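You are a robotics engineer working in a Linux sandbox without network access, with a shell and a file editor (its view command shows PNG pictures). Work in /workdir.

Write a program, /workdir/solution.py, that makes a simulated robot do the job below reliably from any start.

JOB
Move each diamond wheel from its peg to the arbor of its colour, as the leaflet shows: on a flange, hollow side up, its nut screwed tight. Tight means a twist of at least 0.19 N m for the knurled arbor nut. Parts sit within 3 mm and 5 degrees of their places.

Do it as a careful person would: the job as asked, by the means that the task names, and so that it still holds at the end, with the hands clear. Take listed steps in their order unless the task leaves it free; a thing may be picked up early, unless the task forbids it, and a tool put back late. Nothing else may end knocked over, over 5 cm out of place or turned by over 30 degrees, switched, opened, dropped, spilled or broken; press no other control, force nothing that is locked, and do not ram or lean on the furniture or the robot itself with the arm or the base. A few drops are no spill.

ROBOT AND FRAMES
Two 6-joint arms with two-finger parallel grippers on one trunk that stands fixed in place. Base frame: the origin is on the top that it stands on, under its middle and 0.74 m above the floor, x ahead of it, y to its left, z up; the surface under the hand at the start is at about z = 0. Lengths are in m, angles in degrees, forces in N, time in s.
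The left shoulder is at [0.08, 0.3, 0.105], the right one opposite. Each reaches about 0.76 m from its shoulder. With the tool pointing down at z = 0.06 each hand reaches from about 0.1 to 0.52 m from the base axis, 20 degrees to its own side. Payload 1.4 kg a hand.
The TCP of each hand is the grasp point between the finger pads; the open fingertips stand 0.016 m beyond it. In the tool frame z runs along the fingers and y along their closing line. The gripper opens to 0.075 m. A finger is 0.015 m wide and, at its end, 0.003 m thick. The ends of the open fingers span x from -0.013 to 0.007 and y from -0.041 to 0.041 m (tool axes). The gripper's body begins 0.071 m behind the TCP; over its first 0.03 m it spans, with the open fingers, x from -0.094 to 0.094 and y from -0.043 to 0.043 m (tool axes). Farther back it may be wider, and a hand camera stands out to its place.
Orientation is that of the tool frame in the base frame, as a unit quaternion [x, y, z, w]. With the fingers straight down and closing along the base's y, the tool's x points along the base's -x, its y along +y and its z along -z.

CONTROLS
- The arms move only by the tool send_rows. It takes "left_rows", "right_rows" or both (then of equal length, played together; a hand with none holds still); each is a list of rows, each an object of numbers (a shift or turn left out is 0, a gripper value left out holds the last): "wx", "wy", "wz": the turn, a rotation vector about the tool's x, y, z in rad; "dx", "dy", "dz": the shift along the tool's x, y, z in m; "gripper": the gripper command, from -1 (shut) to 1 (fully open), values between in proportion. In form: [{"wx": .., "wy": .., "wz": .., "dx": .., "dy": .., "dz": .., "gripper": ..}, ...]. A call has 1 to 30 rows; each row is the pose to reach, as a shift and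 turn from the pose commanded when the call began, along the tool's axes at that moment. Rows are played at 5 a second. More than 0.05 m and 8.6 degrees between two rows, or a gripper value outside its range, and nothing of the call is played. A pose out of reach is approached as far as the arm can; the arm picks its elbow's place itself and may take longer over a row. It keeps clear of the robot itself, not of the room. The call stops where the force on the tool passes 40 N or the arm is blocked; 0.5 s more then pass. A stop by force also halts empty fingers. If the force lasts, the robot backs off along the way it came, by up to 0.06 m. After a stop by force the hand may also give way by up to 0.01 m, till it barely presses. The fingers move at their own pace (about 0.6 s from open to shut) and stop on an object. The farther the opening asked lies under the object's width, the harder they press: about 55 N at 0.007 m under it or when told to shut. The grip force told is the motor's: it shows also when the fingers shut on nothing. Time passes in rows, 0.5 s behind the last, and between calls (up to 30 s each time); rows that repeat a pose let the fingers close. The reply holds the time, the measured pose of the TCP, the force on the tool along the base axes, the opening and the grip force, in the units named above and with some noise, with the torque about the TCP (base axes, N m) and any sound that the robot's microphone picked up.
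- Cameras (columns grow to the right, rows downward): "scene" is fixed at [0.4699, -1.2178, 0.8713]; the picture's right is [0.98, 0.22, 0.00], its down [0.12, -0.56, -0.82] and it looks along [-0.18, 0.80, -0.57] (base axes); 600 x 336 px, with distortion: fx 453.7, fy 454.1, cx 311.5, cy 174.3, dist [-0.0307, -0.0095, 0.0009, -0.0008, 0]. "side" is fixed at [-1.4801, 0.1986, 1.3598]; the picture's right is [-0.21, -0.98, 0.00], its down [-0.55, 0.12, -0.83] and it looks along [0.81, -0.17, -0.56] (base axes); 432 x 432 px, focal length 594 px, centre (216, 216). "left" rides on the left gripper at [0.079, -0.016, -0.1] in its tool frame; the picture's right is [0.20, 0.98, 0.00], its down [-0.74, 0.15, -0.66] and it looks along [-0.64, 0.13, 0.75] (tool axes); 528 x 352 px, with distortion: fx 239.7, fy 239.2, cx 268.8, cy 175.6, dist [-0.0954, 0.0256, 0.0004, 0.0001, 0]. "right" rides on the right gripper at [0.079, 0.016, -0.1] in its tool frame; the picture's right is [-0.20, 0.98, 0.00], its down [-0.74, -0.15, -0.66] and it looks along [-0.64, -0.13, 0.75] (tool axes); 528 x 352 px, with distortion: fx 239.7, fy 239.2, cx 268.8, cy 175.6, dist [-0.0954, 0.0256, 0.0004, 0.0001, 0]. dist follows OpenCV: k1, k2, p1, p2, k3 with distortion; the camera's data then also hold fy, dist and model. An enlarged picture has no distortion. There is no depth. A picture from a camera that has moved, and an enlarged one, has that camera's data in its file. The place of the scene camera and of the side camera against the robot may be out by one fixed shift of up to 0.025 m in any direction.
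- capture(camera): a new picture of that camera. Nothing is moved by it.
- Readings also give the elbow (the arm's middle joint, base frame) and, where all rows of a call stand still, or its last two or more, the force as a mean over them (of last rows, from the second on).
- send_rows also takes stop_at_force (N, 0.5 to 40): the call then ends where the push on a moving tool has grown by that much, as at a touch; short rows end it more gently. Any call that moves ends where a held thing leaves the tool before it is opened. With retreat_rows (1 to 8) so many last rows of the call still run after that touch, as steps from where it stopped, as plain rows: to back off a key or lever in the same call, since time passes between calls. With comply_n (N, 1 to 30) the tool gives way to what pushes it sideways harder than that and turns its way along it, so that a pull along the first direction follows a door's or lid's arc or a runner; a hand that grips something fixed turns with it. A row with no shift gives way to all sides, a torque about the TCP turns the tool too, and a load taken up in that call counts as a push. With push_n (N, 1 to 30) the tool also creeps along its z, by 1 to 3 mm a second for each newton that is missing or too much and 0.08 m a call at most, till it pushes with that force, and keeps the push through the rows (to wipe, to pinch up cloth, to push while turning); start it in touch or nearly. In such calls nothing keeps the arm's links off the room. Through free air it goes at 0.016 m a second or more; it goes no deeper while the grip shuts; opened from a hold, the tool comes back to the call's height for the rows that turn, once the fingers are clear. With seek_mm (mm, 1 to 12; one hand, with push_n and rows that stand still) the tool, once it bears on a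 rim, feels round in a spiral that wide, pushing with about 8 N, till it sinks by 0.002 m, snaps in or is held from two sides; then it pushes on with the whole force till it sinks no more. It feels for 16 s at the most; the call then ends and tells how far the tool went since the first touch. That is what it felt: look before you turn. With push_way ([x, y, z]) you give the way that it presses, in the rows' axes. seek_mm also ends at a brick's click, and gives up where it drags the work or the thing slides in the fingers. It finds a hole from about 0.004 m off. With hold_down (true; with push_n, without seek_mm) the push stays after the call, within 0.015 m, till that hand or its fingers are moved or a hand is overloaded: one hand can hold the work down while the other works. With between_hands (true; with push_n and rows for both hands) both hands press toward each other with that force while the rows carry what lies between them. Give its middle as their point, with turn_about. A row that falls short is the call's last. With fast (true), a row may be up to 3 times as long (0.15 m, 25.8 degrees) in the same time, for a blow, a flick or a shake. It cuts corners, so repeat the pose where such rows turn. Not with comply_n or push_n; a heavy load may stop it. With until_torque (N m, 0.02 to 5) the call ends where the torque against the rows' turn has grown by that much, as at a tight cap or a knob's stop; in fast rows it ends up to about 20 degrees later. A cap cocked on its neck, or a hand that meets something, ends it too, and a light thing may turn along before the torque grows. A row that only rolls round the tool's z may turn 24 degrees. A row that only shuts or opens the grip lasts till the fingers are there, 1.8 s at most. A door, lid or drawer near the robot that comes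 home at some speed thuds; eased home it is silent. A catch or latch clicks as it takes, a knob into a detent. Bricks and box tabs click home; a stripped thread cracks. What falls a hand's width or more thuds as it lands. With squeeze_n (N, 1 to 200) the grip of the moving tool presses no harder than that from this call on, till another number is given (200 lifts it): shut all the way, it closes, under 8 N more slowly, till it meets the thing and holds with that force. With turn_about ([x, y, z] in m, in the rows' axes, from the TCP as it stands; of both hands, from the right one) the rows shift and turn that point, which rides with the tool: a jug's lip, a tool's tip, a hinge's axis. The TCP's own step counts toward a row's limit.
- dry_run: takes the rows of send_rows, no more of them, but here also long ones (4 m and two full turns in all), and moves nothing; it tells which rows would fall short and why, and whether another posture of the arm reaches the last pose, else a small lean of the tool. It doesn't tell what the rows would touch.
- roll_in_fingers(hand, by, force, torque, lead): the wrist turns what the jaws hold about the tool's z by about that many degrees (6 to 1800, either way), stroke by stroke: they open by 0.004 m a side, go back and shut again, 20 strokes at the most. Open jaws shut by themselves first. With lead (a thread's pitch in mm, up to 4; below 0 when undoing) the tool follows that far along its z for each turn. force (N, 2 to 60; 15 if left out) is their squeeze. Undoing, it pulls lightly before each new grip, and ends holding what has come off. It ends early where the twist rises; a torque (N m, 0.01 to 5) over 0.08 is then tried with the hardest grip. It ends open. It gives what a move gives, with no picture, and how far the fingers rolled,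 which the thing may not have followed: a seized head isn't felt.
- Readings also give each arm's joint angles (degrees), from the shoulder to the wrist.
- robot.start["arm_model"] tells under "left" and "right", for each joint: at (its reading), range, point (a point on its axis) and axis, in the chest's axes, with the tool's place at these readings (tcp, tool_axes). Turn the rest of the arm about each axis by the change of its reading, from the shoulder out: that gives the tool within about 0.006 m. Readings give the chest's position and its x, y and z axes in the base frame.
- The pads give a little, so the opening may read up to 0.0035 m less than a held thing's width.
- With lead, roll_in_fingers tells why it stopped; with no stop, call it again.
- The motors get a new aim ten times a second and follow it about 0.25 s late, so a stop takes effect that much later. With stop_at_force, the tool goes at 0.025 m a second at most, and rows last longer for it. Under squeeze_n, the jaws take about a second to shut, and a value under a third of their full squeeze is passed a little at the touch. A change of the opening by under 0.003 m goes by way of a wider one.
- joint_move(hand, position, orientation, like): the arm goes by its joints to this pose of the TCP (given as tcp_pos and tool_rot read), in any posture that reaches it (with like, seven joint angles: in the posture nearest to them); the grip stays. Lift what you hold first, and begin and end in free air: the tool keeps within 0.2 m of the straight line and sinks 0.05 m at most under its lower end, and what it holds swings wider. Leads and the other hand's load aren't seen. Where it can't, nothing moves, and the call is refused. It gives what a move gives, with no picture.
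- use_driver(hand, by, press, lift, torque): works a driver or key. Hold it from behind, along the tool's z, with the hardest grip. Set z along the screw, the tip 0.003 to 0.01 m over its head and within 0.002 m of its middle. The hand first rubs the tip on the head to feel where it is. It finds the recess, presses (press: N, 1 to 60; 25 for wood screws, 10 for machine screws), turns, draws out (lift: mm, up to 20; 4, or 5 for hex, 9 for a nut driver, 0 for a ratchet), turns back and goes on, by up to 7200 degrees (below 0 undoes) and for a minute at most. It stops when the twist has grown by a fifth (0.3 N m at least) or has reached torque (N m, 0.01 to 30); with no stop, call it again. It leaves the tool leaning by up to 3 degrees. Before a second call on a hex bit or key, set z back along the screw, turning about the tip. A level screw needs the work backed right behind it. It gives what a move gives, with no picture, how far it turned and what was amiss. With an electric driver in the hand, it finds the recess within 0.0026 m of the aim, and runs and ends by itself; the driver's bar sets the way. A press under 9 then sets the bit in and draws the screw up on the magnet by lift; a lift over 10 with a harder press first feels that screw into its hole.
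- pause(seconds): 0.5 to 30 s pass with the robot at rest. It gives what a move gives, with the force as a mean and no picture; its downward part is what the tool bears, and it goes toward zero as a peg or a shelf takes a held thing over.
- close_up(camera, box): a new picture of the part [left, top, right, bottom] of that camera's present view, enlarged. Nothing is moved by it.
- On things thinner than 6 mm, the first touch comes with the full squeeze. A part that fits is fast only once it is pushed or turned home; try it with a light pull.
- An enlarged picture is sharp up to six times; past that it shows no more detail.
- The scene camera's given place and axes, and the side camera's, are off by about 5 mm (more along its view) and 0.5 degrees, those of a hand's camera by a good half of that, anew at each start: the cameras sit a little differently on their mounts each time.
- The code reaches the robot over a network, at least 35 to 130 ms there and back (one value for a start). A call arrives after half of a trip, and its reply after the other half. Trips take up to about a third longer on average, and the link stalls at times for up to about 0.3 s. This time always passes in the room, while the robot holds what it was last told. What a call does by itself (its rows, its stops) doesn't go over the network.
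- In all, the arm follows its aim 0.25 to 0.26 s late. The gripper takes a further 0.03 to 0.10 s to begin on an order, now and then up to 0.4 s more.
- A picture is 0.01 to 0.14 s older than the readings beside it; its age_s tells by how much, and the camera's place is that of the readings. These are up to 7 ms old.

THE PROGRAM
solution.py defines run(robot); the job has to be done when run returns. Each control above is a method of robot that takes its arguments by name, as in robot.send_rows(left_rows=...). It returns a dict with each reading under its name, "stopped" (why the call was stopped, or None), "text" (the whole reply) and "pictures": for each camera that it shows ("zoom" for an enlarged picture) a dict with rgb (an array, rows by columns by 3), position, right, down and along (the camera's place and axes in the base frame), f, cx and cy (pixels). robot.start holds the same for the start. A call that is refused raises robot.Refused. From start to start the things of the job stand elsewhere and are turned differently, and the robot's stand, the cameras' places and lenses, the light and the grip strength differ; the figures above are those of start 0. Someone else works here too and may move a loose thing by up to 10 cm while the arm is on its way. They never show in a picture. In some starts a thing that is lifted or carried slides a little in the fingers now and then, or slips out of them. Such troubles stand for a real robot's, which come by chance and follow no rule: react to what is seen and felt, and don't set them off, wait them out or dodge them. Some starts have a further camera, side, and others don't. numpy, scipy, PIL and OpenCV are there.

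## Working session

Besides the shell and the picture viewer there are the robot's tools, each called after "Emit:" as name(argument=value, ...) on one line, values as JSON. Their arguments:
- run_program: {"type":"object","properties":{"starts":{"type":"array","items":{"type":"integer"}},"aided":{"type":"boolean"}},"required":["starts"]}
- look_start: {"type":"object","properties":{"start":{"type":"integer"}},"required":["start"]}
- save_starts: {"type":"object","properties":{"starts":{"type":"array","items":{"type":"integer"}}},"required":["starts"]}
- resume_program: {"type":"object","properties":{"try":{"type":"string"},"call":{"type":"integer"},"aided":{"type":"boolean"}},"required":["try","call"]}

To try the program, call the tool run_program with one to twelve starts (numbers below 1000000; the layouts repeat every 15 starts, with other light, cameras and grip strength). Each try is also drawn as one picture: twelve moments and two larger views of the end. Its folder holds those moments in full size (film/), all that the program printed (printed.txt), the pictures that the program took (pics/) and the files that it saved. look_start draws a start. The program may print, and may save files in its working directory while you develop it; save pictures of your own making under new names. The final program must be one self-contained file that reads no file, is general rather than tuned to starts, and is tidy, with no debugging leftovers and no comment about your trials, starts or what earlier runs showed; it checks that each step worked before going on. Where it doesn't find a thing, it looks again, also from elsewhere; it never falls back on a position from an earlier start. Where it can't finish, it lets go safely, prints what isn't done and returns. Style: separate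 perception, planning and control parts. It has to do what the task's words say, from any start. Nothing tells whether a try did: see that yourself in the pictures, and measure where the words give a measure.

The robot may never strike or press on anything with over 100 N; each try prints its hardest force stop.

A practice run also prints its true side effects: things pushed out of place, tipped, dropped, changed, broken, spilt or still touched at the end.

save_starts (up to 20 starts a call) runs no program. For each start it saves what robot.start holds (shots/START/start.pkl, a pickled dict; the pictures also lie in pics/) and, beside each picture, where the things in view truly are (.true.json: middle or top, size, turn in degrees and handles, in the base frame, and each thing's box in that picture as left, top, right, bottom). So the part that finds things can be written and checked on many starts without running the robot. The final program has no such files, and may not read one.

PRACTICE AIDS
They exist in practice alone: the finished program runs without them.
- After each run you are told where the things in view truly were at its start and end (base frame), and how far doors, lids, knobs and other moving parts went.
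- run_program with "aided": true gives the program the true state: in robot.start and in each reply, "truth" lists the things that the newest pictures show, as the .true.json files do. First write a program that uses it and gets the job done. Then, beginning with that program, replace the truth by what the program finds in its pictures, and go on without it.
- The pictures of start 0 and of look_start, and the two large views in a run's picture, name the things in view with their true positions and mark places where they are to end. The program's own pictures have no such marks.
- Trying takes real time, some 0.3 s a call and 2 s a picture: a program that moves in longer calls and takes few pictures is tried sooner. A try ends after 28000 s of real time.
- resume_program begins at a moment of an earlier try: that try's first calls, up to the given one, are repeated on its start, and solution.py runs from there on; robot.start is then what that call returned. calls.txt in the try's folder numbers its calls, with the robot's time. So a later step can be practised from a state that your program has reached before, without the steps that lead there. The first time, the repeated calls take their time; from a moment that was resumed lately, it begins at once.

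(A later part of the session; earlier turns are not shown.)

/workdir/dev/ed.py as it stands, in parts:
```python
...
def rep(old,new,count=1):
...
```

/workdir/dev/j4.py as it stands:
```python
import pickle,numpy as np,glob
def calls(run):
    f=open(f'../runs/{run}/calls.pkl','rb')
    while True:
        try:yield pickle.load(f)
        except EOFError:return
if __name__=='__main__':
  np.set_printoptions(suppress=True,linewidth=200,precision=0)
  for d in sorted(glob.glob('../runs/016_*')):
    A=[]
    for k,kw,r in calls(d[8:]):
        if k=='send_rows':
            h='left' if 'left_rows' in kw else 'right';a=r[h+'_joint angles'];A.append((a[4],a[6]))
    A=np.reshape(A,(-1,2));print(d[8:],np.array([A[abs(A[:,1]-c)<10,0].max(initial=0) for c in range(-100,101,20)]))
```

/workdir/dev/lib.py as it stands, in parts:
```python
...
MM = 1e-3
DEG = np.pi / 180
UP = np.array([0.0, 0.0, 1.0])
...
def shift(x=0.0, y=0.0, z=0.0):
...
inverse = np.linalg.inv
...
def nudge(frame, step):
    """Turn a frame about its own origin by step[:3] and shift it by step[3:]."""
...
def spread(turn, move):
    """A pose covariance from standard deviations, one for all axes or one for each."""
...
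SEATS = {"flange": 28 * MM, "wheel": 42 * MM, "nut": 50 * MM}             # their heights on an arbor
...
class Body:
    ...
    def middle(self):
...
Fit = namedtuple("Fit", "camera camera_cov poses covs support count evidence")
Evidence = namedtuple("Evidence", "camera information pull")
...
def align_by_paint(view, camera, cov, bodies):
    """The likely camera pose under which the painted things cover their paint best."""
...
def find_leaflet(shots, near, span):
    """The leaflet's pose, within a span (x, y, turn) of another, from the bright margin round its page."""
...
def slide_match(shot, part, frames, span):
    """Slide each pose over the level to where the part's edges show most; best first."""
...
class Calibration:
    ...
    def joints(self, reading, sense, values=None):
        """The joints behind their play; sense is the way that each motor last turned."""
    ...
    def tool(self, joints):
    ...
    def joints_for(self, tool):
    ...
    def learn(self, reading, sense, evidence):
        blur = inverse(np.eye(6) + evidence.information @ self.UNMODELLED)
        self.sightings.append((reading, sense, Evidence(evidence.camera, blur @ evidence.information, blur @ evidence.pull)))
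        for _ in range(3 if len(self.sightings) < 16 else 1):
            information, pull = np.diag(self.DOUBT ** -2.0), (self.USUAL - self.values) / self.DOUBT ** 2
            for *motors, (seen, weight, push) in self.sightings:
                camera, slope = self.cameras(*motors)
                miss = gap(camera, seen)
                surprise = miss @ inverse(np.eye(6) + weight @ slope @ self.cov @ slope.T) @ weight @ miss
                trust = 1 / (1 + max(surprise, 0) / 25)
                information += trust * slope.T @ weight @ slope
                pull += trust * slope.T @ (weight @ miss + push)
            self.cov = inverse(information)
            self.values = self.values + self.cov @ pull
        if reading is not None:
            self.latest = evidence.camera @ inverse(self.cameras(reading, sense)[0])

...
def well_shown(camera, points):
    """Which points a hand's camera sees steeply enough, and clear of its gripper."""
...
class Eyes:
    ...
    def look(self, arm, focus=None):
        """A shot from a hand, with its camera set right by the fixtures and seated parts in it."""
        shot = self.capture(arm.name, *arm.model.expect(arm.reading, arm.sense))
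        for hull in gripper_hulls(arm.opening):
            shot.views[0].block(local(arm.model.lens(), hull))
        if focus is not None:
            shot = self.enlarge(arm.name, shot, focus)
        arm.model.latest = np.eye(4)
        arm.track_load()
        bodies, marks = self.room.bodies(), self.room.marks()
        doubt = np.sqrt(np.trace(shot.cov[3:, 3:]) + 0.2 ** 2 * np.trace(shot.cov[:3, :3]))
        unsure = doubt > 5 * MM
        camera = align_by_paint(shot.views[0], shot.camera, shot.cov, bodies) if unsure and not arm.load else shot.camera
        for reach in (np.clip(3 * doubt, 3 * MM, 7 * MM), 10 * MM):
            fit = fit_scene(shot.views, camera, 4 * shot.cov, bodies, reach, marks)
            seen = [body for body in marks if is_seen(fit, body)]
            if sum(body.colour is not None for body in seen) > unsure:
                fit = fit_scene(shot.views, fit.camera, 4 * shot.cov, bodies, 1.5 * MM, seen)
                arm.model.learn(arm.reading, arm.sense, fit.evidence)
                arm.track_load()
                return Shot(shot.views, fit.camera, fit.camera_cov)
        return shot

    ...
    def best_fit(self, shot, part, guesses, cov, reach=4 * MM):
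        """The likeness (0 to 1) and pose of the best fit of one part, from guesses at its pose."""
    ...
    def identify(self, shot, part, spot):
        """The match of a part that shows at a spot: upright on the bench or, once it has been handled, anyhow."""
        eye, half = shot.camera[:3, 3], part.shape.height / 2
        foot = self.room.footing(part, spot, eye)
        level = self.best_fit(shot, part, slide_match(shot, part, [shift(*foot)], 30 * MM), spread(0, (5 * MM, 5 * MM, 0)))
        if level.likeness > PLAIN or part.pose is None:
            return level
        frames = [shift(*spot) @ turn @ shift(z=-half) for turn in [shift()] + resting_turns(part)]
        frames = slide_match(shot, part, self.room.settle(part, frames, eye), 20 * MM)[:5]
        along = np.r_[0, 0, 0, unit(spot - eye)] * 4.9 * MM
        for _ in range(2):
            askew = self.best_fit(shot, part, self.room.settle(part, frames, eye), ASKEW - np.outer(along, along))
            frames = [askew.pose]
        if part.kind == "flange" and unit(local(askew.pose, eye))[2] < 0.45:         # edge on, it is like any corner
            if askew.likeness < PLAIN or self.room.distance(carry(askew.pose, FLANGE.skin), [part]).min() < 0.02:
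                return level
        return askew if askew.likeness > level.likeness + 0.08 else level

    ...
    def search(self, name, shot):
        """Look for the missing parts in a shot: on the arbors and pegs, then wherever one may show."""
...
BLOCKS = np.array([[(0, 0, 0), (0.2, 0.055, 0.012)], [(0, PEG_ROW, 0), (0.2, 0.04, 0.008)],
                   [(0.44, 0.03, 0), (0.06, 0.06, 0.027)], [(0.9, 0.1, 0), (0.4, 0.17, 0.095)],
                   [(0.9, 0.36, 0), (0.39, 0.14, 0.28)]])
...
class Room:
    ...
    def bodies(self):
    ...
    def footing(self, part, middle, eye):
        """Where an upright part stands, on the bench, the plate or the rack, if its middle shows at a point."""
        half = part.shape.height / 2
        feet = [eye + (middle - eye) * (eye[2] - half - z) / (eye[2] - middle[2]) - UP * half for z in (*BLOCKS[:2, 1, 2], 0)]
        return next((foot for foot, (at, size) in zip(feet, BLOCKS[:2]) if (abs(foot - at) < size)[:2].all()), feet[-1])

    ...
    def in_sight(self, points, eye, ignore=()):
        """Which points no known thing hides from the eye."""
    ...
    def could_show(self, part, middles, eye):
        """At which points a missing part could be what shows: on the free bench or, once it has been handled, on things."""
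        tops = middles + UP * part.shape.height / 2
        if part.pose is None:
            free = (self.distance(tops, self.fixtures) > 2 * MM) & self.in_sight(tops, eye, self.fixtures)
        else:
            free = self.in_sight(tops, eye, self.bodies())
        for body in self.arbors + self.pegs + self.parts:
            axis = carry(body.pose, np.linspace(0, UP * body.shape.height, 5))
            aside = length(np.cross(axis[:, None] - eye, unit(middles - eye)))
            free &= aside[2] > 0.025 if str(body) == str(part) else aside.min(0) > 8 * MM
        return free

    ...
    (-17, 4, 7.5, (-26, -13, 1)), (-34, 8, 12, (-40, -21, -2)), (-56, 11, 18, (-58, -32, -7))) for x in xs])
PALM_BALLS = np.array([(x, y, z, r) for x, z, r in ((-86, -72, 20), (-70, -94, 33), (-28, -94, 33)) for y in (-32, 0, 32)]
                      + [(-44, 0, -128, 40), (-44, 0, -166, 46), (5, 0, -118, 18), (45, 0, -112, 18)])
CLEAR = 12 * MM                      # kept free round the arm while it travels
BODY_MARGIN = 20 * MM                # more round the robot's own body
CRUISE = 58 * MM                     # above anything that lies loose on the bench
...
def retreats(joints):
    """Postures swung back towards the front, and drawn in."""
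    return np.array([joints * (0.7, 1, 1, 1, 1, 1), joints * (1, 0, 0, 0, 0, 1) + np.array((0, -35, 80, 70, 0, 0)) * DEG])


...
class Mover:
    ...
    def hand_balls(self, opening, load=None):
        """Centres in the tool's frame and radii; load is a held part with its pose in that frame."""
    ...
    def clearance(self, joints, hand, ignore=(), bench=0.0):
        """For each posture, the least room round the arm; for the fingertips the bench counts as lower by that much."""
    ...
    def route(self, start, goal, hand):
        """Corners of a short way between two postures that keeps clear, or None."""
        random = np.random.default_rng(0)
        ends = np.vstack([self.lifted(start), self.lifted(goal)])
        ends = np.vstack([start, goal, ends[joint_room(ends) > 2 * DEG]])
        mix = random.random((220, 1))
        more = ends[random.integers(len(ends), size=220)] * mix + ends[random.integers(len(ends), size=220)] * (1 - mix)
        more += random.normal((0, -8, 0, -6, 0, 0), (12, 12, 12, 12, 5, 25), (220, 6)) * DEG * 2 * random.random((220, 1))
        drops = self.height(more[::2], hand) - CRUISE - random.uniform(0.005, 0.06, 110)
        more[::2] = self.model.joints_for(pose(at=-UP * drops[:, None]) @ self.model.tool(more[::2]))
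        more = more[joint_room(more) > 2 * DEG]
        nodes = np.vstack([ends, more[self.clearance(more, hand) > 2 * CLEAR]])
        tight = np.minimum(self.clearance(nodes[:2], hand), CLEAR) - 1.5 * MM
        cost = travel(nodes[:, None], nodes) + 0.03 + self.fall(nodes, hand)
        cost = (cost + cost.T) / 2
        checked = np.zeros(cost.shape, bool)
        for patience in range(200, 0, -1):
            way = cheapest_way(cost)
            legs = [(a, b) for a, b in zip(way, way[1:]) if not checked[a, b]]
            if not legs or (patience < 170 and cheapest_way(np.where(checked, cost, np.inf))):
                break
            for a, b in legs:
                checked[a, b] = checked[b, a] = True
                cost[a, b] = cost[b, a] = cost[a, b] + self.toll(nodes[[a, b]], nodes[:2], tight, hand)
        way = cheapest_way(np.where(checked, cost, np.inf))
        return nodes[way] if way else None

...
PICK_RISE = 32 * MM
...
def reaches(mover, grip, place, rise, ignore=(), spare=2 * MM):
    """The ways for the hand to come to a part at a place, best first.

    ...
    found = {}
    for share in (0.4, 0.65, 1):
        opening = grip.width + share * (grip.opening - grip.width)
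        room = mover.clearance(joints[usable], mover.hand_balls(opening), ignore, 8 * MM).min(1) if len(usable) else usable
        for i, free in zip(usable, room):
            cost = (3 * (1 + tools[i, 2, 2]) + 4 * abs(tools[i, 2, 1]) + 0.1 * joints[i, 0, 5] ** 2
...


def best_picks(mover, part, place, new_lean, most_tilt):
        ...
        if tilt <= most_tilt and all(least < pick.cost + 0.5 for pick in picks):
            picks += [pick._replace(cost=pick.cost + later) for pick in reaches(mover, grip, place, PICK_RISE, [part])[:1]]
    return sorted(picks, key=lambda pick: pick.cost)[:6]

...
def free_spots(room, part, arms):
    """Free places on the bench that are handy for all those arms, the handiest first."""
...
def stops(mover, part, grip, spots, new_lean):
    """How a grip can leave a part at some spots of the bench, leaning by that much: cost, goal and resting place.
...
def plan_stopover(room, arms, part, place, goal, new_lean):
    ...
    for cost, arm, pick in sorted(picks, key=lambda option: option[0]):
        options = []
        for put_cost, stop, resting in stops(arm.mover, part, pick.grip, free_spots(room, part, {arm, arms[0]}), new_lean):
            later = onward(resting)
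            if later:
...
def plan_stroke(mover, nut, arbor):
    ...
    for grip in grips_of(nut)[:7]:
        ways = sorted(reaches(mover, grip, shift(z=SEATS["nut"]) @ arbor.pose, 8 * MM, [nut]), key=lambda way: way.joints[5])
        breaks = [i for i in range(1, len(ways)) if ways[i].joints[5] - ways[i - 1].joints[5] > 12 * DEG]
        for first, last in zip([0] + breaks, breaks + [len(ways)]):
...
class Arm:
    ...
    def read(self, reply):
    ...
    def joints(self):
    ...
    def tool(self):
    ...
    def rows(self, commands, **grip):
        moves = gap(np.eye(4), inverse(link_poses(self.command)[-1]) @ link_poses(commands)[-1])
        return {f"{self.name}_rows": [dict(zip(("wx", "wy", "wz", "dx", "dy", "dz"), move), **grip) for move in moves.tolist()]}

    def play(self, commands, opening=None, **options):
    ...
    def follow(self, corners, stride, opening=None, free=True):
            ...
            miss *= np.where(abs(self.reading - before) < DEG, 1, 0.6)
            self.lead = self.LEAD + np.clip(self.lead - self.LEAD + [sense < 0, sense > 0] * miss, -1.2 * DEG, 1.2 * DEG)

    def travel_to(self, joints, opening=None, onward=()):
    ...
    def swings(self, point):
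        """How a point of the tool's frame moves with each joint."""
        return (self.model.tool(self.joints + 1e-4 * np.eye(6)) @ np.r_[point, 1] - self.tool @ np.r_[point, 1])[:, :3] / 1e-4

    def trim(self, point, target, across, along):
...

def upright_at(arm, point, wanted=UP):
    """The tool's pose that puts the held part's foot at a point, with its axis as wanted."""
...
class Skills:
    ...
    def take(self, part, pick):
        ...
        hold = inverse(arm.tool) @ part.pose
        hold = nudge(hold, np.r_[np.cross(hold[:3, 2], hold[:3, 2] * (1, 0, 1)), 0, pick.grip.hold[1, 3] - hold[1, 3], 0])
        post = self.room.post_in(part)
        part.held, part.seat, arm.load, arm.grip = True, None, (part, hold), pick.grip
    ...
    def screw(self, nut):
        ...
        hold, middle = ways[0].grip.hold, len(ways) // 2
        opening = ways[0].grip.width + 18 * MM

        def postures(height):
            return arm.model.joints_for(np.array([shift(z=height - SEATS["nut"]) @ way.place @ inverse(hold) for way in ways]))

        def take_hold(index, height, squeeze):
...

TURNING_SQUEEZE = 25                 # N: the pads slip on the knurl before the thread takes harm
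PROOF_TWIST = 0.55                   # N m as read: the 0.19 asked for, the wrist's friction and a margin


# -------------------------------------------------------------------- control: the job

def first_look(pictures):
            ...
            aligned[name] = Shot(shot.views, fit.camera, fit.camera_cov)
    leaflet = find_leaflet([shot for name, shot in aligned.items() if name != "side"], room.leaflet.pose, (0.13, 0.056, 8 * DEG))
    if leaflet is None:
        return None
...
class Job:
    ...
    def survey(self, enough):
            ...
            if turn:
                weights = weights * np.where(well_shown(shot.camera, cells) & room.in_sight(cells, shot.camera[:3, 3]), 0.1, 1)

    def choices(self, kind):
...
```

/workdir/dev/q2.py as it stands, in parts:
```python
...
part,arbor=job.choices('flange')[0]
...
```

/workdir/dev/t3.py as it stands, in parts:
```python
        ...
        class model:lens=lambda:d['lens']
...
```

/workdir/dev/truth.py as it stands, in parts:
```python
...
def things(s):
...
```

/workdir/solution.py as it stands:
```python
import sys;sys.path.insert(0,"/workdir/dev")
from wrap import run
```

```bash
cd /workdir && cat src/30_pictures.py; sed '/^def likely_spots/,/^def resting_turns/{/^def resting_turns/!d}' src/35_search.py
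```

```text
# --------------------------------------------------------------- perception: pictures

class View:
    """One picture as five channels (red, green and blue excess, brightness, vividness) with its lens."""

    def __init__(self, picture, balance=None):
        rgb = cv2.GaussianBlur(np.asarray(picture["rgb"], np.float32), (0, 0), 0.7)
        if balance is None:
            some = rgb[::4, ::4].reshape(-1, 3) + 1
            balance = np.median(some / some.mean(1, keepdims=True), 0)
        rgb = rgb / balance
        grey = rgb.mean(2, keepdims=True)
        self.balance, self.rgb = balance, rgb
        self.channels = np.dstack([1.5 * (rgb - grey), grey, grey[..., 0] + 2 * np.maximum(np.ptp(rgb, 2) - 8, 0)]).astype(np.float32)
        self.size = np.array(rgb.shape[1::-1])
        self.focal = np.array([picture["f"], picture.get("fy", picture["f"])])
        self.centre = np.array([picture["cx"], picture["cy"]]) - 0.5
        self.distortion = picture.get("dist")
        self.blocked, self.blockers = np.zeros(rgb.shape[:2], np.uint8), []

    def project(self, points):
        """Pixels of points in the camera's frame."""
        flat = np.clip(points[..., :2] / np.maximum(points[..., 2:], 1e-6), -3, 3)
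        if self.distortion is not None:
            k1, k2, p1, p2, k3 = self.distortion
            x, y = flat[..., 0], flat[..., 1]
            r2 = np.minimum(x * x + y * y, 2.2)
            gain = 1 + r2 * (k1 + r2 * (k2 + r2 * k3))
            flat = np.stack([x * gain + 2 * p1 * x * y + p2 * (r2 + 2 * x * x),
                             y * gain + 2 * p2 * x * y + p1 * (r2 + 2 * y * y)], -1)
        return flat * self.focal + self.centre

    def block(self, points):
        """Mark the outline of a convex piece, in the camera's frame, as of no use."""
        if points[:, 2].min() > 0.005:
            self.blockers.append(points)
            cv2.fillConvexPoly(self.blocked, cv2.convexHull(self.project(points).round().astype(np.int32)), 1)

    def shows(self, points, border=4):
        pixels = self.project(points)
        inside = ((pixels >= border) & (pixels <= self.size - 1 - border)).all(-1) & (points[..., 2] > 0.02)
        index = np.clip(pixels.round().astype(int), 0, self.size - 1)
        return inside & (self.blocked[index[..., 1], index[..., 0]] == 0)

    def painted(self):
        """For each pixel and colour, how surely it is paint of that colour (0 to 1)."""
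        others = np.maximum(np.roll(self.rgb, 1, 2), np.roll(self.rgb, 2, 2))
        purity = (self.rgb - others) / (self.rgb + 20)
        return np.clip((purity - (0.14, 0.05, 0.09)) / 0.08, 0, 1).astype(np.float32)


def sample(image, pixels):
    """Bilinear values of an image at an array of pixels; zero outside."""
    flat = pixels.reshape(-1, 2).astype(np.float32)
    grid = np.resize(flat, (len(flat) // 1024 + 1, 1024, 2))
    values = cv2.remap(image, grid, None, cv2.INTER_LINEAR)
    return values.reshape((-1,) + image.shape[2:])[:len(flat)].reshape(pixels.shape[:-1] + image.shape[2:])


Marks = namedtuple("Marks", "owner point normal offset strength pixel")
Fit = namedtuple("Fit", "camera camera_cov poses covs support count evidence")
Evidence = namedtuple("Evidence", "camera information pull")


def visible_edges(eye, bodies, poses, wanted):
    """Edge rows of the wanted bodies that nothing known hides, and each row's body."""
    rows, owners = [np.zeros((0, 11))], []
    for i in wanted:
        edges = turned_rows(poses[i], bodies[i].shape.edges(local(poses[i], eye)))
        edges[edges[:, 9] == OWN, 9] = bodies[i].colour
        rows.append(edges)
        owners += [i] * len(edges)
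    rows, owners = np.vstack(rows), np.array(owners, int)
    rays, seen = unit(rows[:, :3] - eye), np.ones(len(rows), bool)
    for i, (body, frame) in enumerate(zip(bodies, poses)):
        middle = carry(frame, UP * body.shape.height / 2) - eye
        near = middle @ middle - (rays @ middle) ** 2 < body.shape.radius ** 2 + (0.6 * body.shape.height) ** 2
        if near.any():
            grow = np.where(owners[near] == i, -0.6 * MM, 2 * MM) if body.held else -0.6 * MM
            seen[near] &= ~body.shape.hides(local(frame, rows[near, :3]), local(frame, eye), grow)
    return rows[seen], owners[seen]


def edge_normals(eye, rows):
    """The direction across each edge as the eye sees it, pointing out of its body."""
    normals = unit(np.cross(rows[:, :3] - eye, rows[:, 3:6]))
    return normals * np.where((normals * rows[:, 6:9]).sum(1) < 0, -1, 1)[:, None]


def find_marks(views, camera, rows, owners, reach, least_pixels=2.0):
    """For each edge sample, the nearest strong edge across it, in the sharpest view of it."""
    points, normals = rows[:, :3], edge_normals(camera[:3, 3], rows)
    seen, across = local(camera, points), normals @ camera[:3, :3]
    offset, strength, pixel = np.zeros((3, len(rows)))
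    steps = np.linspace(-1, 1, 25)
    for view in views[::-1]:
        pick = np.flatnonzero((pixel == 0) & view.shows(seen, 6))
        if not len(pick):
            continue
        middle = view.project(seen[pick])
        way = (view.project(seen[pick] + across[pick] * MM) - middle) / MM
        pixel[pick] = 1 / length(way)
        window = np.maximum(reach, least_pixels * pixel[pick])[:, None]
        half = np.maximum(window / 12, 0.9 * pixel[pick, None])
        each, channel, sense = np.arange(len(pick)), rows[pick, 9].astype(int), rows[pick, 10:]
        places = [middle[:, None] + (window * steps + s * half)[..., None] * way[:, None] for s in (-1, 1)]
        inner, outer = (sample(view.channels, np.clip(p, 2, view.size - 3))[each, :, channel] for p in places)
        rise = np.where(sense == EITHER, abs(inner - outer), (inner - outer) * sense)
        peaks = (rise[:, 1:-1] >= rise[:, :-2]) & (rise[:, 1:-1] > rise[:, 2:])
        best = np.argmax(peaks * rise[:, 1:-1] * np.exp(-1.2 * steps[1:-1] ** 2), 1)
        before, top, after = (rise[each, best + k] for k in range(3))
        finer = np.clip(0.5 * (before - after) / np.minimum(before - 2 * top + after, -1e-6), -1, 1)
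        offset[pick] = window[:, 0] * (steps[best + 1] + finer / 12)
        strength[pick] = peaks[each, best] * np.maximum(top, 0) ** 2 / (top ** 2 + 4.0 ** 2)
    used = pixel > 0
    return Marks(*(a[used] for a in (owners, points, normals, offset, strength, pixel)))


def fit_scene(views, camera, camera_cov, bodies, reach, only=None):
    """Move the camera and the loose bodies until their edges lie on those of the pictures.

    Both keep to their priors. Held bodies ride with the camera. The evidence is what the
    edges alone say about the camera; support is each body's share of edges that were met.
    """
    wanted = [i for i, body in enumerate(bodies) if only is None or body in only]
    free = [i for i in wanted if bodies[i].cov is not None]
    size = 6 + 6 * len(free)
    prior, moved = np.zeros((size, size)), np.zeros(size)
    for k, cov in enumerate([camera_cov] + [bodies[i].cov for i in free]):
        prior[6 * k:6 * k + 6, 6 * k:6 * k + 6] = inverse(cov)
    first_camera, poses = camera, [body.pose for body in bodies]
    rounds = 3 + int(np.log(max(reach / MM, 1)) / np.log(1.45))
    for window in np.maximum(reach / 1.45 ** np.arange(rounds), MM):
        marks = find_marks(views, camera, *visible_edges(camera[:3, 3], bodies, poses, wanted), window)
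        slope = np.zeros((len(marks.owner), size))
        standing = ~np.array([body.held for body in bodies])[marks.owner]
        slope[standing, :6] = -np.c_[np.cross(marks.point - camera[:3, 3], marks.normal), marks.normal][standing]
        for k, i in enumerate(free, 1):
            own = marks.owner == i
            lever = marks.point[own] - poses[i][:3, 3]
            slope[own, 6 * k:6 * k + 6] = np.c_[np.cross(lever, marks.normal[own]), marks.normal[own]]
        noise = np.hypot(0.8 * marks.pixel, 0.3 * MM + 0.2 * window)
        scale = np.maximum(window / 3.5, 0.5 * marks.pixel)
        step = np.zeros(size)
        for slack in (3, 1.5, 1, 1):
            weight = marks.strength / noise ** 2 / (1 + ((marks.offset - slope @ step) / (slack * scale)) ** 2)
            information = slope.T * weight @ slope
            step = np.linalg.solve(information + prior, slope.T @ (weight * marks.offset) - prior @ moved)
        moved += step
        camera = nudge(first_camera, moved[:6])
        poses = [body.pose for body in bodies]
        for k, i in enumerate(free, 1):
            poses[i] = nudge(poses[i], moved[6 * k:6 * k + 6])
        poses = [camera @ inverse(first_camera) @ p if body.held else p for body, p in zip(bodies, poses)]
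    cov = inverse(information + prior)
    covs = {bodies[i]: cov[6 * k:6 * k + 6, 6 * k:6 * k + 6] for k, i in enumerate(free, 1)}
    evidence = Evidence(camera, inverse(cov[:6, :6]) - prior[:6, :6], prior[:6, :6] @ moved[:6])
    marks = find_marks(views, camera, *visible_edges(camera[:3, 3], bodies, poses, wanted), 3 * MM, 3.5)
    met = marks.strength * (abs(marks.offset) < np.maximum(0.8 * MM, 0.9 * marks.pixel))
    count = np.bincount(marks.owner, minlength=len(bodies))
    support = np.bincount(marks.owner, met, len(bodies)) / np.maximum(count, 1)
    return Fit(camera, cov[:6, :6], dict(zip(bodies, poses)), covs,
               dict(zip(bodies, support)), dict(zip(bodies, count)), evidence)


# ----------------------------------------------------------------- perception: search

Shot = namedtuple("Shot", "views camera cov")


def camera_pose(picture):
    axes = np.array([picture["right"], picture["down"], picture["along"]], float).T
    return pose(Rotation.from_matrix(axes).as_rotvec(), picture["position"])


def level_grid(low, high, z, step):
    x, y = np.meshgrid(np.arange(low[0], high[0], step), np.arange(low[1], high[1], step))
    return np.dstack([x, y, np.full(x.shape, z)])


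def peaks_of(score, least, apart, most):
    """Rows and columns of the highest local maxima."""
    score = score.astype(np.float32)
    cells = np.argwhere((score > least) & (score >= cv2.dilate(score, np.ones((apart, apart), np.uint8))))
    return [tuple(cell) for cell in cells[np.argsort(-score[tuple(cells.T)])][:most]]


def find_plate(views, cameras):
    """The plate's rough pose in the robot's frame, from the pattern of six patches of paint."""
    step, low = 5 * MM, np.array([-0.5, -0.95])
    sites = np.array([(i * PITCH, y, 0) for y in (0, PEG_ROW) for i in (-1, 0, 1)])
    turned = sites @ np.swapaxes(hinge(2, np.arange(0, 360, 1.5) * DEG)[:, :3, :3], 1, 2)
    maps, guesses = [], []
    for view, camera in zip(views, cameras):
        levels = []
        for z in (15 * MM, 38 * MM):
            grid = level_grid(low, (1.0, 0.95), z, step)
            seen = local(camera, grid)
            paint = sample(view.painted(), view.project(seen)) * view.shows(seen)[..., None]
            levels.append(cv2.GaussianBlur(paint.astype(np.float32), (0, 0), 4.5))
        maps.append(levels)
        for cell in peaks_of(levels[0].max(2), 0.12, 15, 12):
            guesses.extend(grid[cell] + turned - turned[:, k:k + 1] for k in range(6))
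    if not guesses:
        return None
    guesses = np.vstack(guesses)[..., :2]
    origin, back = guesses[:, 1], unit(guesses[:, 4] - guesses[:, 1])
    score = np.zeros(len(guesses))
    for row in range(2):
        paint = sum(np.sqrt(sample(levels[row], (guesses[:, 3 * row:3 * row + 3] - low) / step)) for levels in maps)
        score += np.max([paint[:, range(3), order].sum(1) for order in itertools.permutations(range(3))], 0)
    score *= ((origin * back).sum(1) > -PEG_ROW / 2) & (length(origin) < 0.8)
    best = np.argmax(score)
    return hinge(2, np.arctan2(-back[best, 0], back[best, 1]), (*origin[best], 0)) if score[best] > 1.2 else None


def paint_samples(body):
    """Points where a body's paint shows (+1) and where it does not (-1)."""
    if body.kind == "arbor":
        rings = [(22, 15, 1), (31, 15, 1), (42, 12, -1), (5, 67, -0.5)]
    else:
        rings = [(20, 8, 1), (30, 18, 1), (38, 5, 1), (38, 21, 1), (34, 28, -1), (44, 28, -0.5)]
    points = np.vstack([(circle(16) * radius + UP * z) * MM for radius, z, _ in rings])
    return carry(body.pose, points), np.repeat([sign for *_, sign in rings], 16)


def align_by_paint(view, camera, cov, bodies):
    """The likely camera pose under which the painted things cover their paint best."""
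    painted = [body for body in bodies if body.colour is not None and not body.held]
    points, signs = (np.concatenate(a) for a in zip(*map(paint_samples, painted)))
    colours = np.concatenate([np.full(len(paint_samples(body)[1]), body.colour) for body in painted])
    for body in bodies:
        seen = ~body.shape.hides(local(body.pose, points), local(body.pose, camera[:3, 3]))
        points, signs, colours = points[seen], signs[seen], colours[seen]
    paint, root = view.painted(), np.linalg.cholesky(cov)
    random, mean, scatter = np.random.default_rng(0), np.zeros(6), np.eye(6) * 1.5
    for blur in np.geomspace(5, 0.7, 12):
        tries = random.multivariate_normal(mean, scatter, 400)
        cameras = nudge(camera, tries @ root.T)
        pixels = view.project((points - cameras[:, None, :3, 3]) @ cameras[:, :3, :3])
        values = sample(cv2.GaussianBlur(paint, (0, 0), blur), pixels)[:, np.arange(len(points)), colours]
        best = tries[np.argsort(0.3 * (tries ** 2).sum(1) - values @ signs)[:40]]
        mean, scatter = best.mean(0), 1.4 * np.cov(best.T)
    return nudge(camera, root @ mean)


def colour_order(shots, y, z):
    """The colours along a row of three painted rings."""
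    votes = np.zeros((3, 3))
    for shot, i in itertools.product(shots, range(3)):
        seen = local(shot.camera, circle(24) * 0.025 + ((i - 1) * PITCH, y, z))
        view = shot.views[0]
        votes[i] += view.shows(seen) @ sample(view.painted(), view.project(seen))
    return max(itertools.permutations(range(3)), key=lambda order: votes[range(3), order].sum())


def find_leaflet(shots, near, span):
    """The leaflet's pose, within a span (x, y, turn) of another, from the bright margin round its page."""
    steps = np.array((4 * MM, 4 * MM, DEG))
    places = np.array(list(itertools.product(*(range(-n, n + 1) for n in (span / steps).astype(int)))))
    frames = near @ hinge(2, places[:, 2] * DEG, places * steps * (1, 1, 0))
    rows, score = LEAFLET.edges(None)[::2], -0.2 * np.sqrt(length(places))
    for shot in shots:
        view, relative = shot.views[0], inverse(shot.camera) @ frames
        grey = np.log(view.channels[..., GREY] + 5)
        sides = [(rows[:, :3] + s * rows[:, 6:9]) @ np.swapaxes(relative[:, :3, :3], 1, 2) + relative[:, None, :3, 3]
                 for s in (-4 * MM, 4 * MM)]
        inner, outer = (sample(grey, view.project(side)) for side in sides)
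        score += (np.clip(inner - outer, -0.1, 0.25) * view.shows(sides[1], 8) * (inner > np.median(grey))).sum(1)
    return frames[np.argmax(score)] if score.max() > 2 else None


def ring_response(grey, radius):
    """How well the edges round each cell line up with a circle of that radius in cells."""
    slope = cv2.Sobel(grey, cv2.CV_32F, 1, 0) + 1j * cv2.Sobel(grey, cv2.CV_32F, 0, 1)
    field = slope ** 2 / (abs(slope) ** 2 + 14.0 ** 2)
    y, x = np.mgrid[-int(radius) - 3:int(radius) + 4, -int(radius) - 3:int(radius) + 4]
    ring = np.exp(-(np.hypot(x, y) - radius) ** 2)
    kernel = ring * np.exp(2j * np.arctan2(y, x)) / ring.sum()
    return sum(cv2.filter2D(part(field).astype(np.float32), -1, part(kernel)) for part in (np.real, np.imag))


def resting_turns(part):
    """The turns, other than upright, in which a fallen part may come to rest."""
    tilts = {"flange": (12, 28, 60, 88), "wheel": (8, 19, 32, 48, 68, 90, 165, 180), "nut": (20, 68, 87, 106, 180)}
    return [hinge(2, heading) @ hinge(0, tilt * DEG) for tilt in tilts[part.kind]
            for heading in np.linspace(0, 2 * np.pi, 1 + int(19 * np.sin(tilt * DEG) ** 0.6), endpoint=False)]


def edge_rises(shot, rows, slides, half):
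    """How clearly each edge shows (-1 to 1, zero out of view) when shifted by each of some slides."""
    view, across = shot.views[-1], half * edge_normals(shot.camera[:3, 3], rows)
    sides = [local(shot.camera, rows[:, :3] + slides + side * across) for side in (-1, 1)]
    inner, outer = (sample(view.channels, view.project(side))[:, range(len(rows)), rows[:, 9].astype(int)]
                    for side in sides)
    rise = np.where(rows[:, 10] == EITHER, abs(inner - outer), (inner - outer) * rows[:, 10])
    return np.tanh(rise / 15) * view.shows(sides[0]) * view.shows(sides[1])


def side_weights(shot, rows):
    """Weights for edge rows, adding up to one, under which each side of a thing counts alike."""
    across = edge_normals(shot.camera[:3, 3], rows) @ shot.camera[:3, :2]
    sides = np.round(np.arctan2(*across.T) / (45 * DEG)).astype(int) % 8
    weights = 1 / (np.bincount(sides)[sides] + 4)
    return weights / weights.sum()


def outline_rows(part, frame, eye):
    """The edge rows that part a thing from what is behind it. A nut is the darker of the two."""
    rows, _ = visible_edges(eye, [part], [frame], [0])
    behind = rows[:, :3] + 1.5 * MM * edge_normals(eye, rows) + 0.1 * unit(rows[:, :3] - eye)
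    rows = rows[~part.shape.hides(local(frame, behind), local(frame, eye))]
    if part.kind == "nut":
        rows[:, 10] = LESS
    return rows


def outline_share(shot, part, frame, others):
    """How much of a part's outline shows, each side counting alike; a third may be hidden."""
    eye = shot.camera[:3, 3]
    rows = outline_rows(part, frame, eye)
    normals = edge_normals(eye, rows)
    rises = edge_rises(shot, rows, np.linspace(-MM, MM, 3)[:, None, None] * normals, 1.3 * MM).max(0)
    weights = side_weights(shot, rows)
    shown = shot.views[-1].shows(local(shot.camera, rows[:, :3]))
    for body in others:
        shown &= ~body.shape.hides(local(body.pose, rows[:, :3]), local(body.pose, eye))
    return max(weights @ (rises * shown), 0) / max(weights @ shown, 2 / 3)


def brightness(shot, points):
    """How bright the brighter of some points show, against the picture as a whole."""
    view = shot.views[-1]
    grey = sample(view.channels, view.project(local(shot.camera, points)))[:, GREY]
    return np.percentile(grey, 80) / (np.median(view.channels[..., GREY]) + 1)


def slide_match(shot, part, frames, span):
    """Slide each pose over the level to where the part's edges show most; best first."""
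    slides = level_grid((-span, -span), (span + MM, span + MM), 0, 2.5 * MM).reshape(-1, 1, 3)
    eye, found = shot.camera[:3, 3], []
    for frame in frames:
        rows = outline_rows(part, frame, eye) if part.kind == "nut" else visible_edges(eye, [part], [frame], [0])[0]
        score = edge_rises(shot, rows, slides, 1.8 * MM) @ side_weights(shot, rows)
        found.append((score.max(), shift(*slides[score.argmax(), 0]) @ frame))
    return [frame for _, frame in sorted(found, key=lambda match: -match[0])]
```

```bash
cd /workdir/dev && python - <<'E'
from ed import *
rep('''

TURNING_SQUEEZE = 25                 # N: the pads slip on the knurl before the thread takes harm
PROOF_TWIST = 0.55                   # N m as read: the 0.19 asked for, the wrist's friction and a margin
''','')
rep('''def upright_at(arm, point, wanted=UP):''','''TURNING_SQUEEZE = 25                 # N: the pads slip on the knurl before the thread takes harm
PROOF_TWIST = 0.55                   # N m as read: the 0.19 asked for, the wrist's friction and a margin


def upright_at(arm, point, wanted=UP):''')
E
cd ..; awk 'length>120{print FILENAME":"FNR": "length}' src/*.py; python -m pyflakes dev/lib.py 2>&1 | head; grep -n "covs" src/*.py | cut -c1-120; sed -n '/def test_twist/,/^def first_look/p' src/80_job.py
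```

```text
src/30_pictures.py:15: 134
src/40_calibration.py:71: 125
src/45_eyes.py:71: 121
src/45_eyes.py:157: 123
src/50_room.py:122: 126
src/50_room.py:138: 124
src/55_motion.py:8: 122
src/55_motion.py:28: 122
src/55_motion.py:114: 122
src/55_motion.py:141: 125
src/60_grips.py:60: 123
src/60_grips.py:78: 123
src/60_grips.py:137: 123
src/60_grips.py:175: 125
src/70_arm.py:65: 128
src/70_arm.py:126: 121
src/70_arm.py:162: 126
src/80_job.py:55: 122
src/80_job.py:130: 127
src/80_job.py:209: 129
src/80_job.py:284: 127
python3.13: No module named pyflakes
src/30_pictures.py:62:Fit = namedtuple("Fit", "camera camera_cov poses covs support count evidence")
src/30_pictures.py:157:    covs = {bodies[i]: cov[6 * k:6 * k + 6, 6 * k:6 * k + 6] for k, i in enumerate(free, 1)}
src/30_pictures.py:163:    return Fit(camera, cov[:6, :6], dict(zip(bodies, poses)), covs,
    def test_twist(self, arbor):
        """Turn the held nut a little farther. Gives the twist that it stood."""
        arm = self.arm
        tool, offset = arm.tool, arm.command - arm.joints
        for turn in np.arange(4, 21, 2) * DEG:
            turned = arbor.pose @ hinge(2, -turn) @ inverse(arbor.pose) @ tool
            arm.play([arm.model.joints_for(turned) + offset] * 3)
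            if -arm.twist > PROOF_TWIST:
                break
        return -arm.twist


# -------------------------------------------------------------------- control: the job

def first_look(pictures):
```

```bash
cd /workdir/dev && python - <<'E'
from j4 import calls
import re,collections
keys=collections.Counter()
for s in (46,47,53,59):
    for n,(k,kw,r) in enumerate(calls(f'020_start{s}')):
        if isinstance(r,str):continue
        for line in r['text'].split('\n'):
            if re.search('sound|crack|click|thud|heard',line):keys[s,line[:100]]+=1
print(keys)
E
W=150 ../lg 020_start46 275 312 | grep -E "mv|TWIST|MEAS" | tail -12 | sed -E 's/err \[[^]]*\]//'
```

```text
Counter()
#280 t461  mv r [ 13.3 0.5 -0.7 0.7 -0.7 -181.3]  [ 0.5 -0. 3.2] F [-0.7, -0.1, -1.3] tw 0.02 w 56.2
#281 t463  mv r [0. 0.5 0. 0. 0. 0. ]  [-0.4 -0.1 0.2] F [0.3, -0.5, -0.5] tw -0.0 w 56.2
#284 t474  mv r [-13.4 0. 0.8 -0.8 0.2 181.4]  [-0.2 0.1 2.5] F [-4.0, 0.4, 0.0] tw -0.08 w 37.4
#287 t483  mv r [ 13.3 0.6 -0.8 0.8 -0.4 -181. ]  [ 0.8 -0.3 0.2] F [-0.9, -0.9, -0.5] tw 0.04 w 55.4
#290 t494  mv r [-13.3 0. 0.7 -0.6 0.1 181.6]  [-0.7 0.4 2.1] F [-4.4, -0.1, -0.1] tw -0.06 w 37.4
#293 t503  mv r [ 13.2 0.6 -1. 1. -0.3 -181.1]  [0.9 0.2 0.6] F [-0.2, 0.5, -0.8] tw 0.07 w 56.6
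#296 t514  mv r [-13.4 -0.1 1.1 -1. 0.2 181.6]  [0.2 0.2 2.3] F [-1.1, -0.6, 0.1] tw -0.11 w 37.4
#299 t523  mv r [ 13.2 0.4 -0.6 0.7 -0.6 -181. ]  [-0.5 -0.3 -0.3] F [1.8, 0.1, 0.0] tw -0.01 w 56.2
#302 t534  mv r [-13.5 -0.3 1. -1. -0. 181.4]  [ 0.7 -0.4 1.9] F [-0.1, -0.5, -0.7] tw -0.06 w 37.4
#305 t543  mv r [ 13.2 0.4 -0.6 0.6 -0.6 -181. ]  [ 0.6 -0.3 -0.1] F [0.9, 1.6, -1.4] tw 0.01 w 55.4
#308 t554  mv r [-13.4 0.1 0.6 -0.6 0.2 181.6]  [-0.6 0.7 1.9] F [-0.8, -1.8, 0.5] tw -0.55 w 37.4
#310 t560  mv r [ 7. 11.6 -17.4 6.6 -0.8 -96.9]  [0.3 0.3 1.4] F [1.7, -0.1, 0.3] tw 0.02 w 55.8
```

```bash
cd /workdir/dev && python - <<'E'
from ed import *
rep('"camera camera_cov poses covs support count evidence"','"camera camera_cov poses support count evidence"')
rep("    covs = {bodies[i]: cov[6 * k:6 * k + 6, 6 * k:6 * k + 6] for k, i in enumerate(free, 1)}\n","")
rep('''    return Fit(camera, cov[:6, :6], dict(zip(bodies, poses)), covs,
               dict(zip(bodies, support)), dict(zip(bodies, count)), evidence)

''','''    return Fit(camera, cov[:6, :6], *(dict(zip(bodies, each)) for each in (poses, support, count)), evidence)
''')
rep('''        self.channels = np.dstack([1.5 * (rgb - grey), grey, grey[..., 0] + 2 * np.maximum(np.ptp(rgb, 2) - 8, 0)]).astype(np.float32)
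''','''        vivid = grey[..., 0] + 2 * np.maximum(np.ptp(rgb, 2) - 8, 0)
        self.channels = np.dstack([1.5 * (rgb - grey), grey, vivid]).astype(np.float32)
''')
rep('''        self.sightings.append((reading, sense, Evidence(evidence.camera, blur @ evidence.information, blur @ evidence.pull)))
''','''        blurred = Evidence(evidence.camera, blur @ evidence.information, blur @ evidence.pull)
        self.sightings.append((reading, sense, blurred))
''')
rep('''        unsure = doubt > 5 * MM
        camera = align_by_paint(shot.views[0], shot.camera, shot.cov, bodies) if unsure and not arm.load else shot.camera
''','''        camera, unsure = shot.camera, doubt > 5 * MM
        if unsure and not arm.load:
            camera = align_by_paint(shot.views[0], camera, shot.cov, bodies)
''')
rep('''        foot = self.room.footing(part, spot, eye)
        level = self.best_fit(shot, part, slide_match(shot, part, [shift(*foot)], 30 * MM), spread(0, (5 * MM, 5 * MM, 0)))
''','''        frames = slide_match(shot, part, [shift(*self.room.footing(part, spot, eye))], 30 * MM)
        level = self.best_fit(shot, part, frames, spread(0, (5 * MM, 5 * MM, 0)))
''')
rep('''        half = part.shape.height / 2
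        feet = [eye + (middle - eye) * (eye[2] - half - z) / (eye[2] - middle[2]) - UP * half for z in (*BLOCKS[:2, 1, 2], 0)]
''','''        half, ray = part.shape.height / 2, (middle - eye) / (eye[2] - middle[2])
        feet = [eye + ray * (eye[2] - half - z) - UP * half for z in (*BLOCKS[:2, 1, 2], 0)]
''')
rep('''"""At which points a missing part could be what shows: on the free bench or, once it has been handled, on things."""''',
'''"""At which points a missing part could show: on the free bench or, once it has been seen, on things."""''')
rep('''PALM_BALLS = np.array([(x, y, z, r) for x, z, r in ((-86, -72, 20), (-70, -94, 33), (-28, -94, 33)) for y in (-32, 0, 32)]
                      + [(-44, 0, -128, 40), (-44, 0, -166, 46), (5, 0, -118, 18), (45, 0, -112, 18)])
''','''PALM_BALLS = np.array(
    [(x, y, z, r) for x, z, r in ((-86, -72, 20), (-70, -94, 33), (-28, -94, 33)) for y in (-32, 0, 32)]
    + [(-44, 0, -128, 40), (-44, 0, -166, 46), (5, 0, -118, 18), (45, 0, -112, 18)])
''')
rep('''    return np.array([joints * (0.7, 1, 1, 1, 1, 1), joints * (1, 0, 0, 0, 0, 1) + np.array((0, -35, 80, 70, 0, 0)) * DEG])
''','''    folded = np.array((0, -35, 80, 70, 0, 0)) * DEG
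    return np.array([joints * (0.7, 1, 1, 1, 1, 1), joints * (1, 0, 0, 0, 0, 1) + folded])
''')
rep('''        mix = random.random((220, 1))
        more = ends[random.integers(len(ends), size=220)] * mix + ends[random.integers(len(ends), size=220)] * (1 - mix)
        more += random.normal((0, -8, 0, -6, 0, 0), (12, 12, 12, 12, 5, 25), (220, 6)) * DEG * 2 * random.random((220, 1))
''','''        mix, scatter = random.random((2, 220, 1))
        more = random.choice(ends, 220) * mix + random.choice(ends, 220) * (1 - mix)
        more += random.normal((0, -16, 0, -12, 0, 0), (24, 24, 24, 24, 10, 50), (220, 6)) * DEG * scatter
''')
rep('''        room = mover.clearance(joints[usable], mover.hand_balls(opening), ignore, 8 * MM).min(1) if len(usable) else usable
''','''        room = mover.clearance(joints[usable], mover.hand_balls(opening), ignore, 8 * MM).min(1)
''')
rep('''    for share in (0.4, 0.65, 1):
''','''    for share in (0.4, 0.65, 1):
        if not len(usable):
            break
''')
rep('''            picks += [pick._replace(cost=pick.cost + later) for pick in reaches(mover, grip, place, PICK_RISE, [part])[:1]]
''','''            ways = reaches(mover, grip, place, PICK_RISE, [part])
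            picks += [way._replace(cost=way.cost + later) for way in ways[:1]]
''')
rep('''        options = []
        for put_cost, stop, resting in stops(arm.mover, part, pick.grip, free_spots(room, part, {arm, arms[0]}), new_lean):
''','''        options, spots = [], free_spots(room, part, {arm, arms[0]})
        for put_cost, stop, resting in stops(arm.mover, part, pick.grip, spots, new_lean):
''')
rep('''        ways = sorted(reaches(mover, grip, shift(z=SEATS["nut"]) @ arbor.pose, 8 * MM, [nut]), key=lambda way: way.joints[5])
''','''        ways = reaches(mover, grip, shift(z=SEATS["nut"]) @ arbor.pose, 8 * MM, [nut])
        ways.sort(key=lambda way: way.joints[5])
''')
rep('''        return {f"{self.name}_rows": [dict(zip(("wx", "wy", "wz", "dx", "dy", "dz"), move), **grip) for move in moves.tolist()]}
''','''        rows = [dict(zip(("wx", "wy", "wz", "dx", "dy", "dz"), move), **grip) for move in moves.tolist()]
        return {f"{self.name}_rows": rows}
''')
rep('''            self.lead = self.LEAD + np.clip(self.lead - self.LEAD + [sense < 0, sense > 0] * miss, -1.2 * DEG, 1.2 * DEG)
''','''            self.lead = np.clip(self.lead + [sense < 0, sense > 0] * miss, self.LEAD - 1.2 * DEG, self.LEAD + 1.2 * DEG)
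''')
rep('''        return (self.model.tool(self.joints + 1e-4 * np.eye(6)) @ np.r_[point, 1] - self.tool @ np.r_[point, 1])[:, :3] / 1e-4
''','''        return (self.model.tool(self.joints + 1e-4 * np.eye(6)) - self.tool)[:, :3] @ np.r_[point, 1] / 1e-4
''')
rep('''        hold = nudge(hold, np.r_[np.cross(hold[:3, 2], hold[:3, 2] * (1, 0, 1)), 0, pick.grip.hold[1, 3] - hold[1, 3], 0])
''','''        squaring = np.cross(hold[:3, 2], hold[:3, 2] * (1, 0, 1))    # the jaws square the part and centre it
        hold = nudge(hold, np.r_[squaring, 0, pick.grip.hold[1, 3] - hold[1, 3], 0])
''')
rep('''        def postures(height):
            return arm.model.joints_for(np.array([shift(z=height - SEATS["nut"]) @ way.place @ inverse(hold) for way in ways]))
''','''        tools = np.array([way.place for way in ways]) @ inverse(hold)

        def postures(height):
            return arm.model.joints_for(shift(z=height - SEATS["nut"]) @ tools)
''')
rep('''        opening = ways[0].grip.width + 18 * MM

''','''        opening = ways[0].grip.width + 18 * MM
''')
rep('''    leaflet = find_leaflet([shot for name, shot in aligned.items() if name != "side"], room.leaflet.pose, (0.13, 0.056, 8 * DEG))
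''','''    near = [shot for name, shot in aligned.items() if name != "side"]
    leaflet = find_leaflet(near, room.leaflet.pose, (0.13, 0.056, 8 * DEG))
''')
rep('''                weights = weights * np.where(well_shown(shot.camera, cells) & room.in_sight(cells, shot.camera[:3, 3]), 0.1, 1)
''','''                weights[well_shown(shot.camera, cells) & room.in_sight(cells, shot.camera[:3, 3])] *= 0.1
''')
E
cd ..; awk 'length>120{print FILENAME":"FNR": "length}' src/*.py
cat > final.sh <<'E'
#!/bin/sh
cd /workdir; python - <<'P'
import glob
open('solution.py','w').write('\n\n\n'.join(open(p).read().strip('\n') for p in sorted(glob.glob('src/*.py')))+'\n')
P
python -c "import ast;ast.parse(open('/workdir/solution.py').read())" && wc -l solution.py
E
chmod +x final.sh; ./final.sh; cd dev; python q2.py;  python t.py 2 | cut -c1-110
```

```text
src/55_motion.py:143: 125
2118 solution.py
left 2.3740777655598135 [-86. -11. 133.  63.   2. -19.] [-70.  10. 111.  62.   3. -40.] [-260.   20.    0.] True True 2.4477920532226562
right 0.00040218680980897857 [82. 27. 87. 64. -1.  4.] [ 34.   6. 103.  69.  -0.   0.] [ 0.  0. 28.] True True 1.7242658138275146
== 2 right [-90.   0.  42.  82.   0.   0.] [90.  0. 42. 82.  0.  0.]
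   flange [-0.11 -0.17] blue arbor right 0.07 0 75 [ 40. -22. 139.  63.  -0.  32.] 0.5s 
   flange [-0.3  -0.04] red arbor right 0.0 0 75 [80. 25. 91. 64. -0. 12.] 0.6s 
   flange [-0.41  0.  ] green arbor right 0.9 15 75 [ 90.  32.  78.  54.  -4. -15.] 0.6s 
   blue wheel [-0.13  0.14] blue arbor right 0.6 5 24 [ 54.  45.  50.  80.  -2. -21.] 0.7s 
   green wheel [0.   0.14] green arbor right 0.64 5 24 [ 38.  44.  51.  80.  -3. -37.] 0.7s 
   red wheel [0.13 0.14] red arbor right 0.95 15 24 [14. 51. 39. 75.  6. 21.] 0.5s 
   nut [ 0.02 -0.18] blue arbor right 0.46 5 62 [ -2. -17. 130.  62.   2.  20.] 0.5s stroke 27 0
   nut [ 0.21 -0.16] red arbor right 0.3 0 62 [-21.  25.  85.  69.  -0.   2.] 0.6s stroke 28 0
   nut [0.3  0.08] green arbor right 1.95 30 62 [-2. 50. 48. 52. -5. -8.] 0.1s stroke 27 0
```

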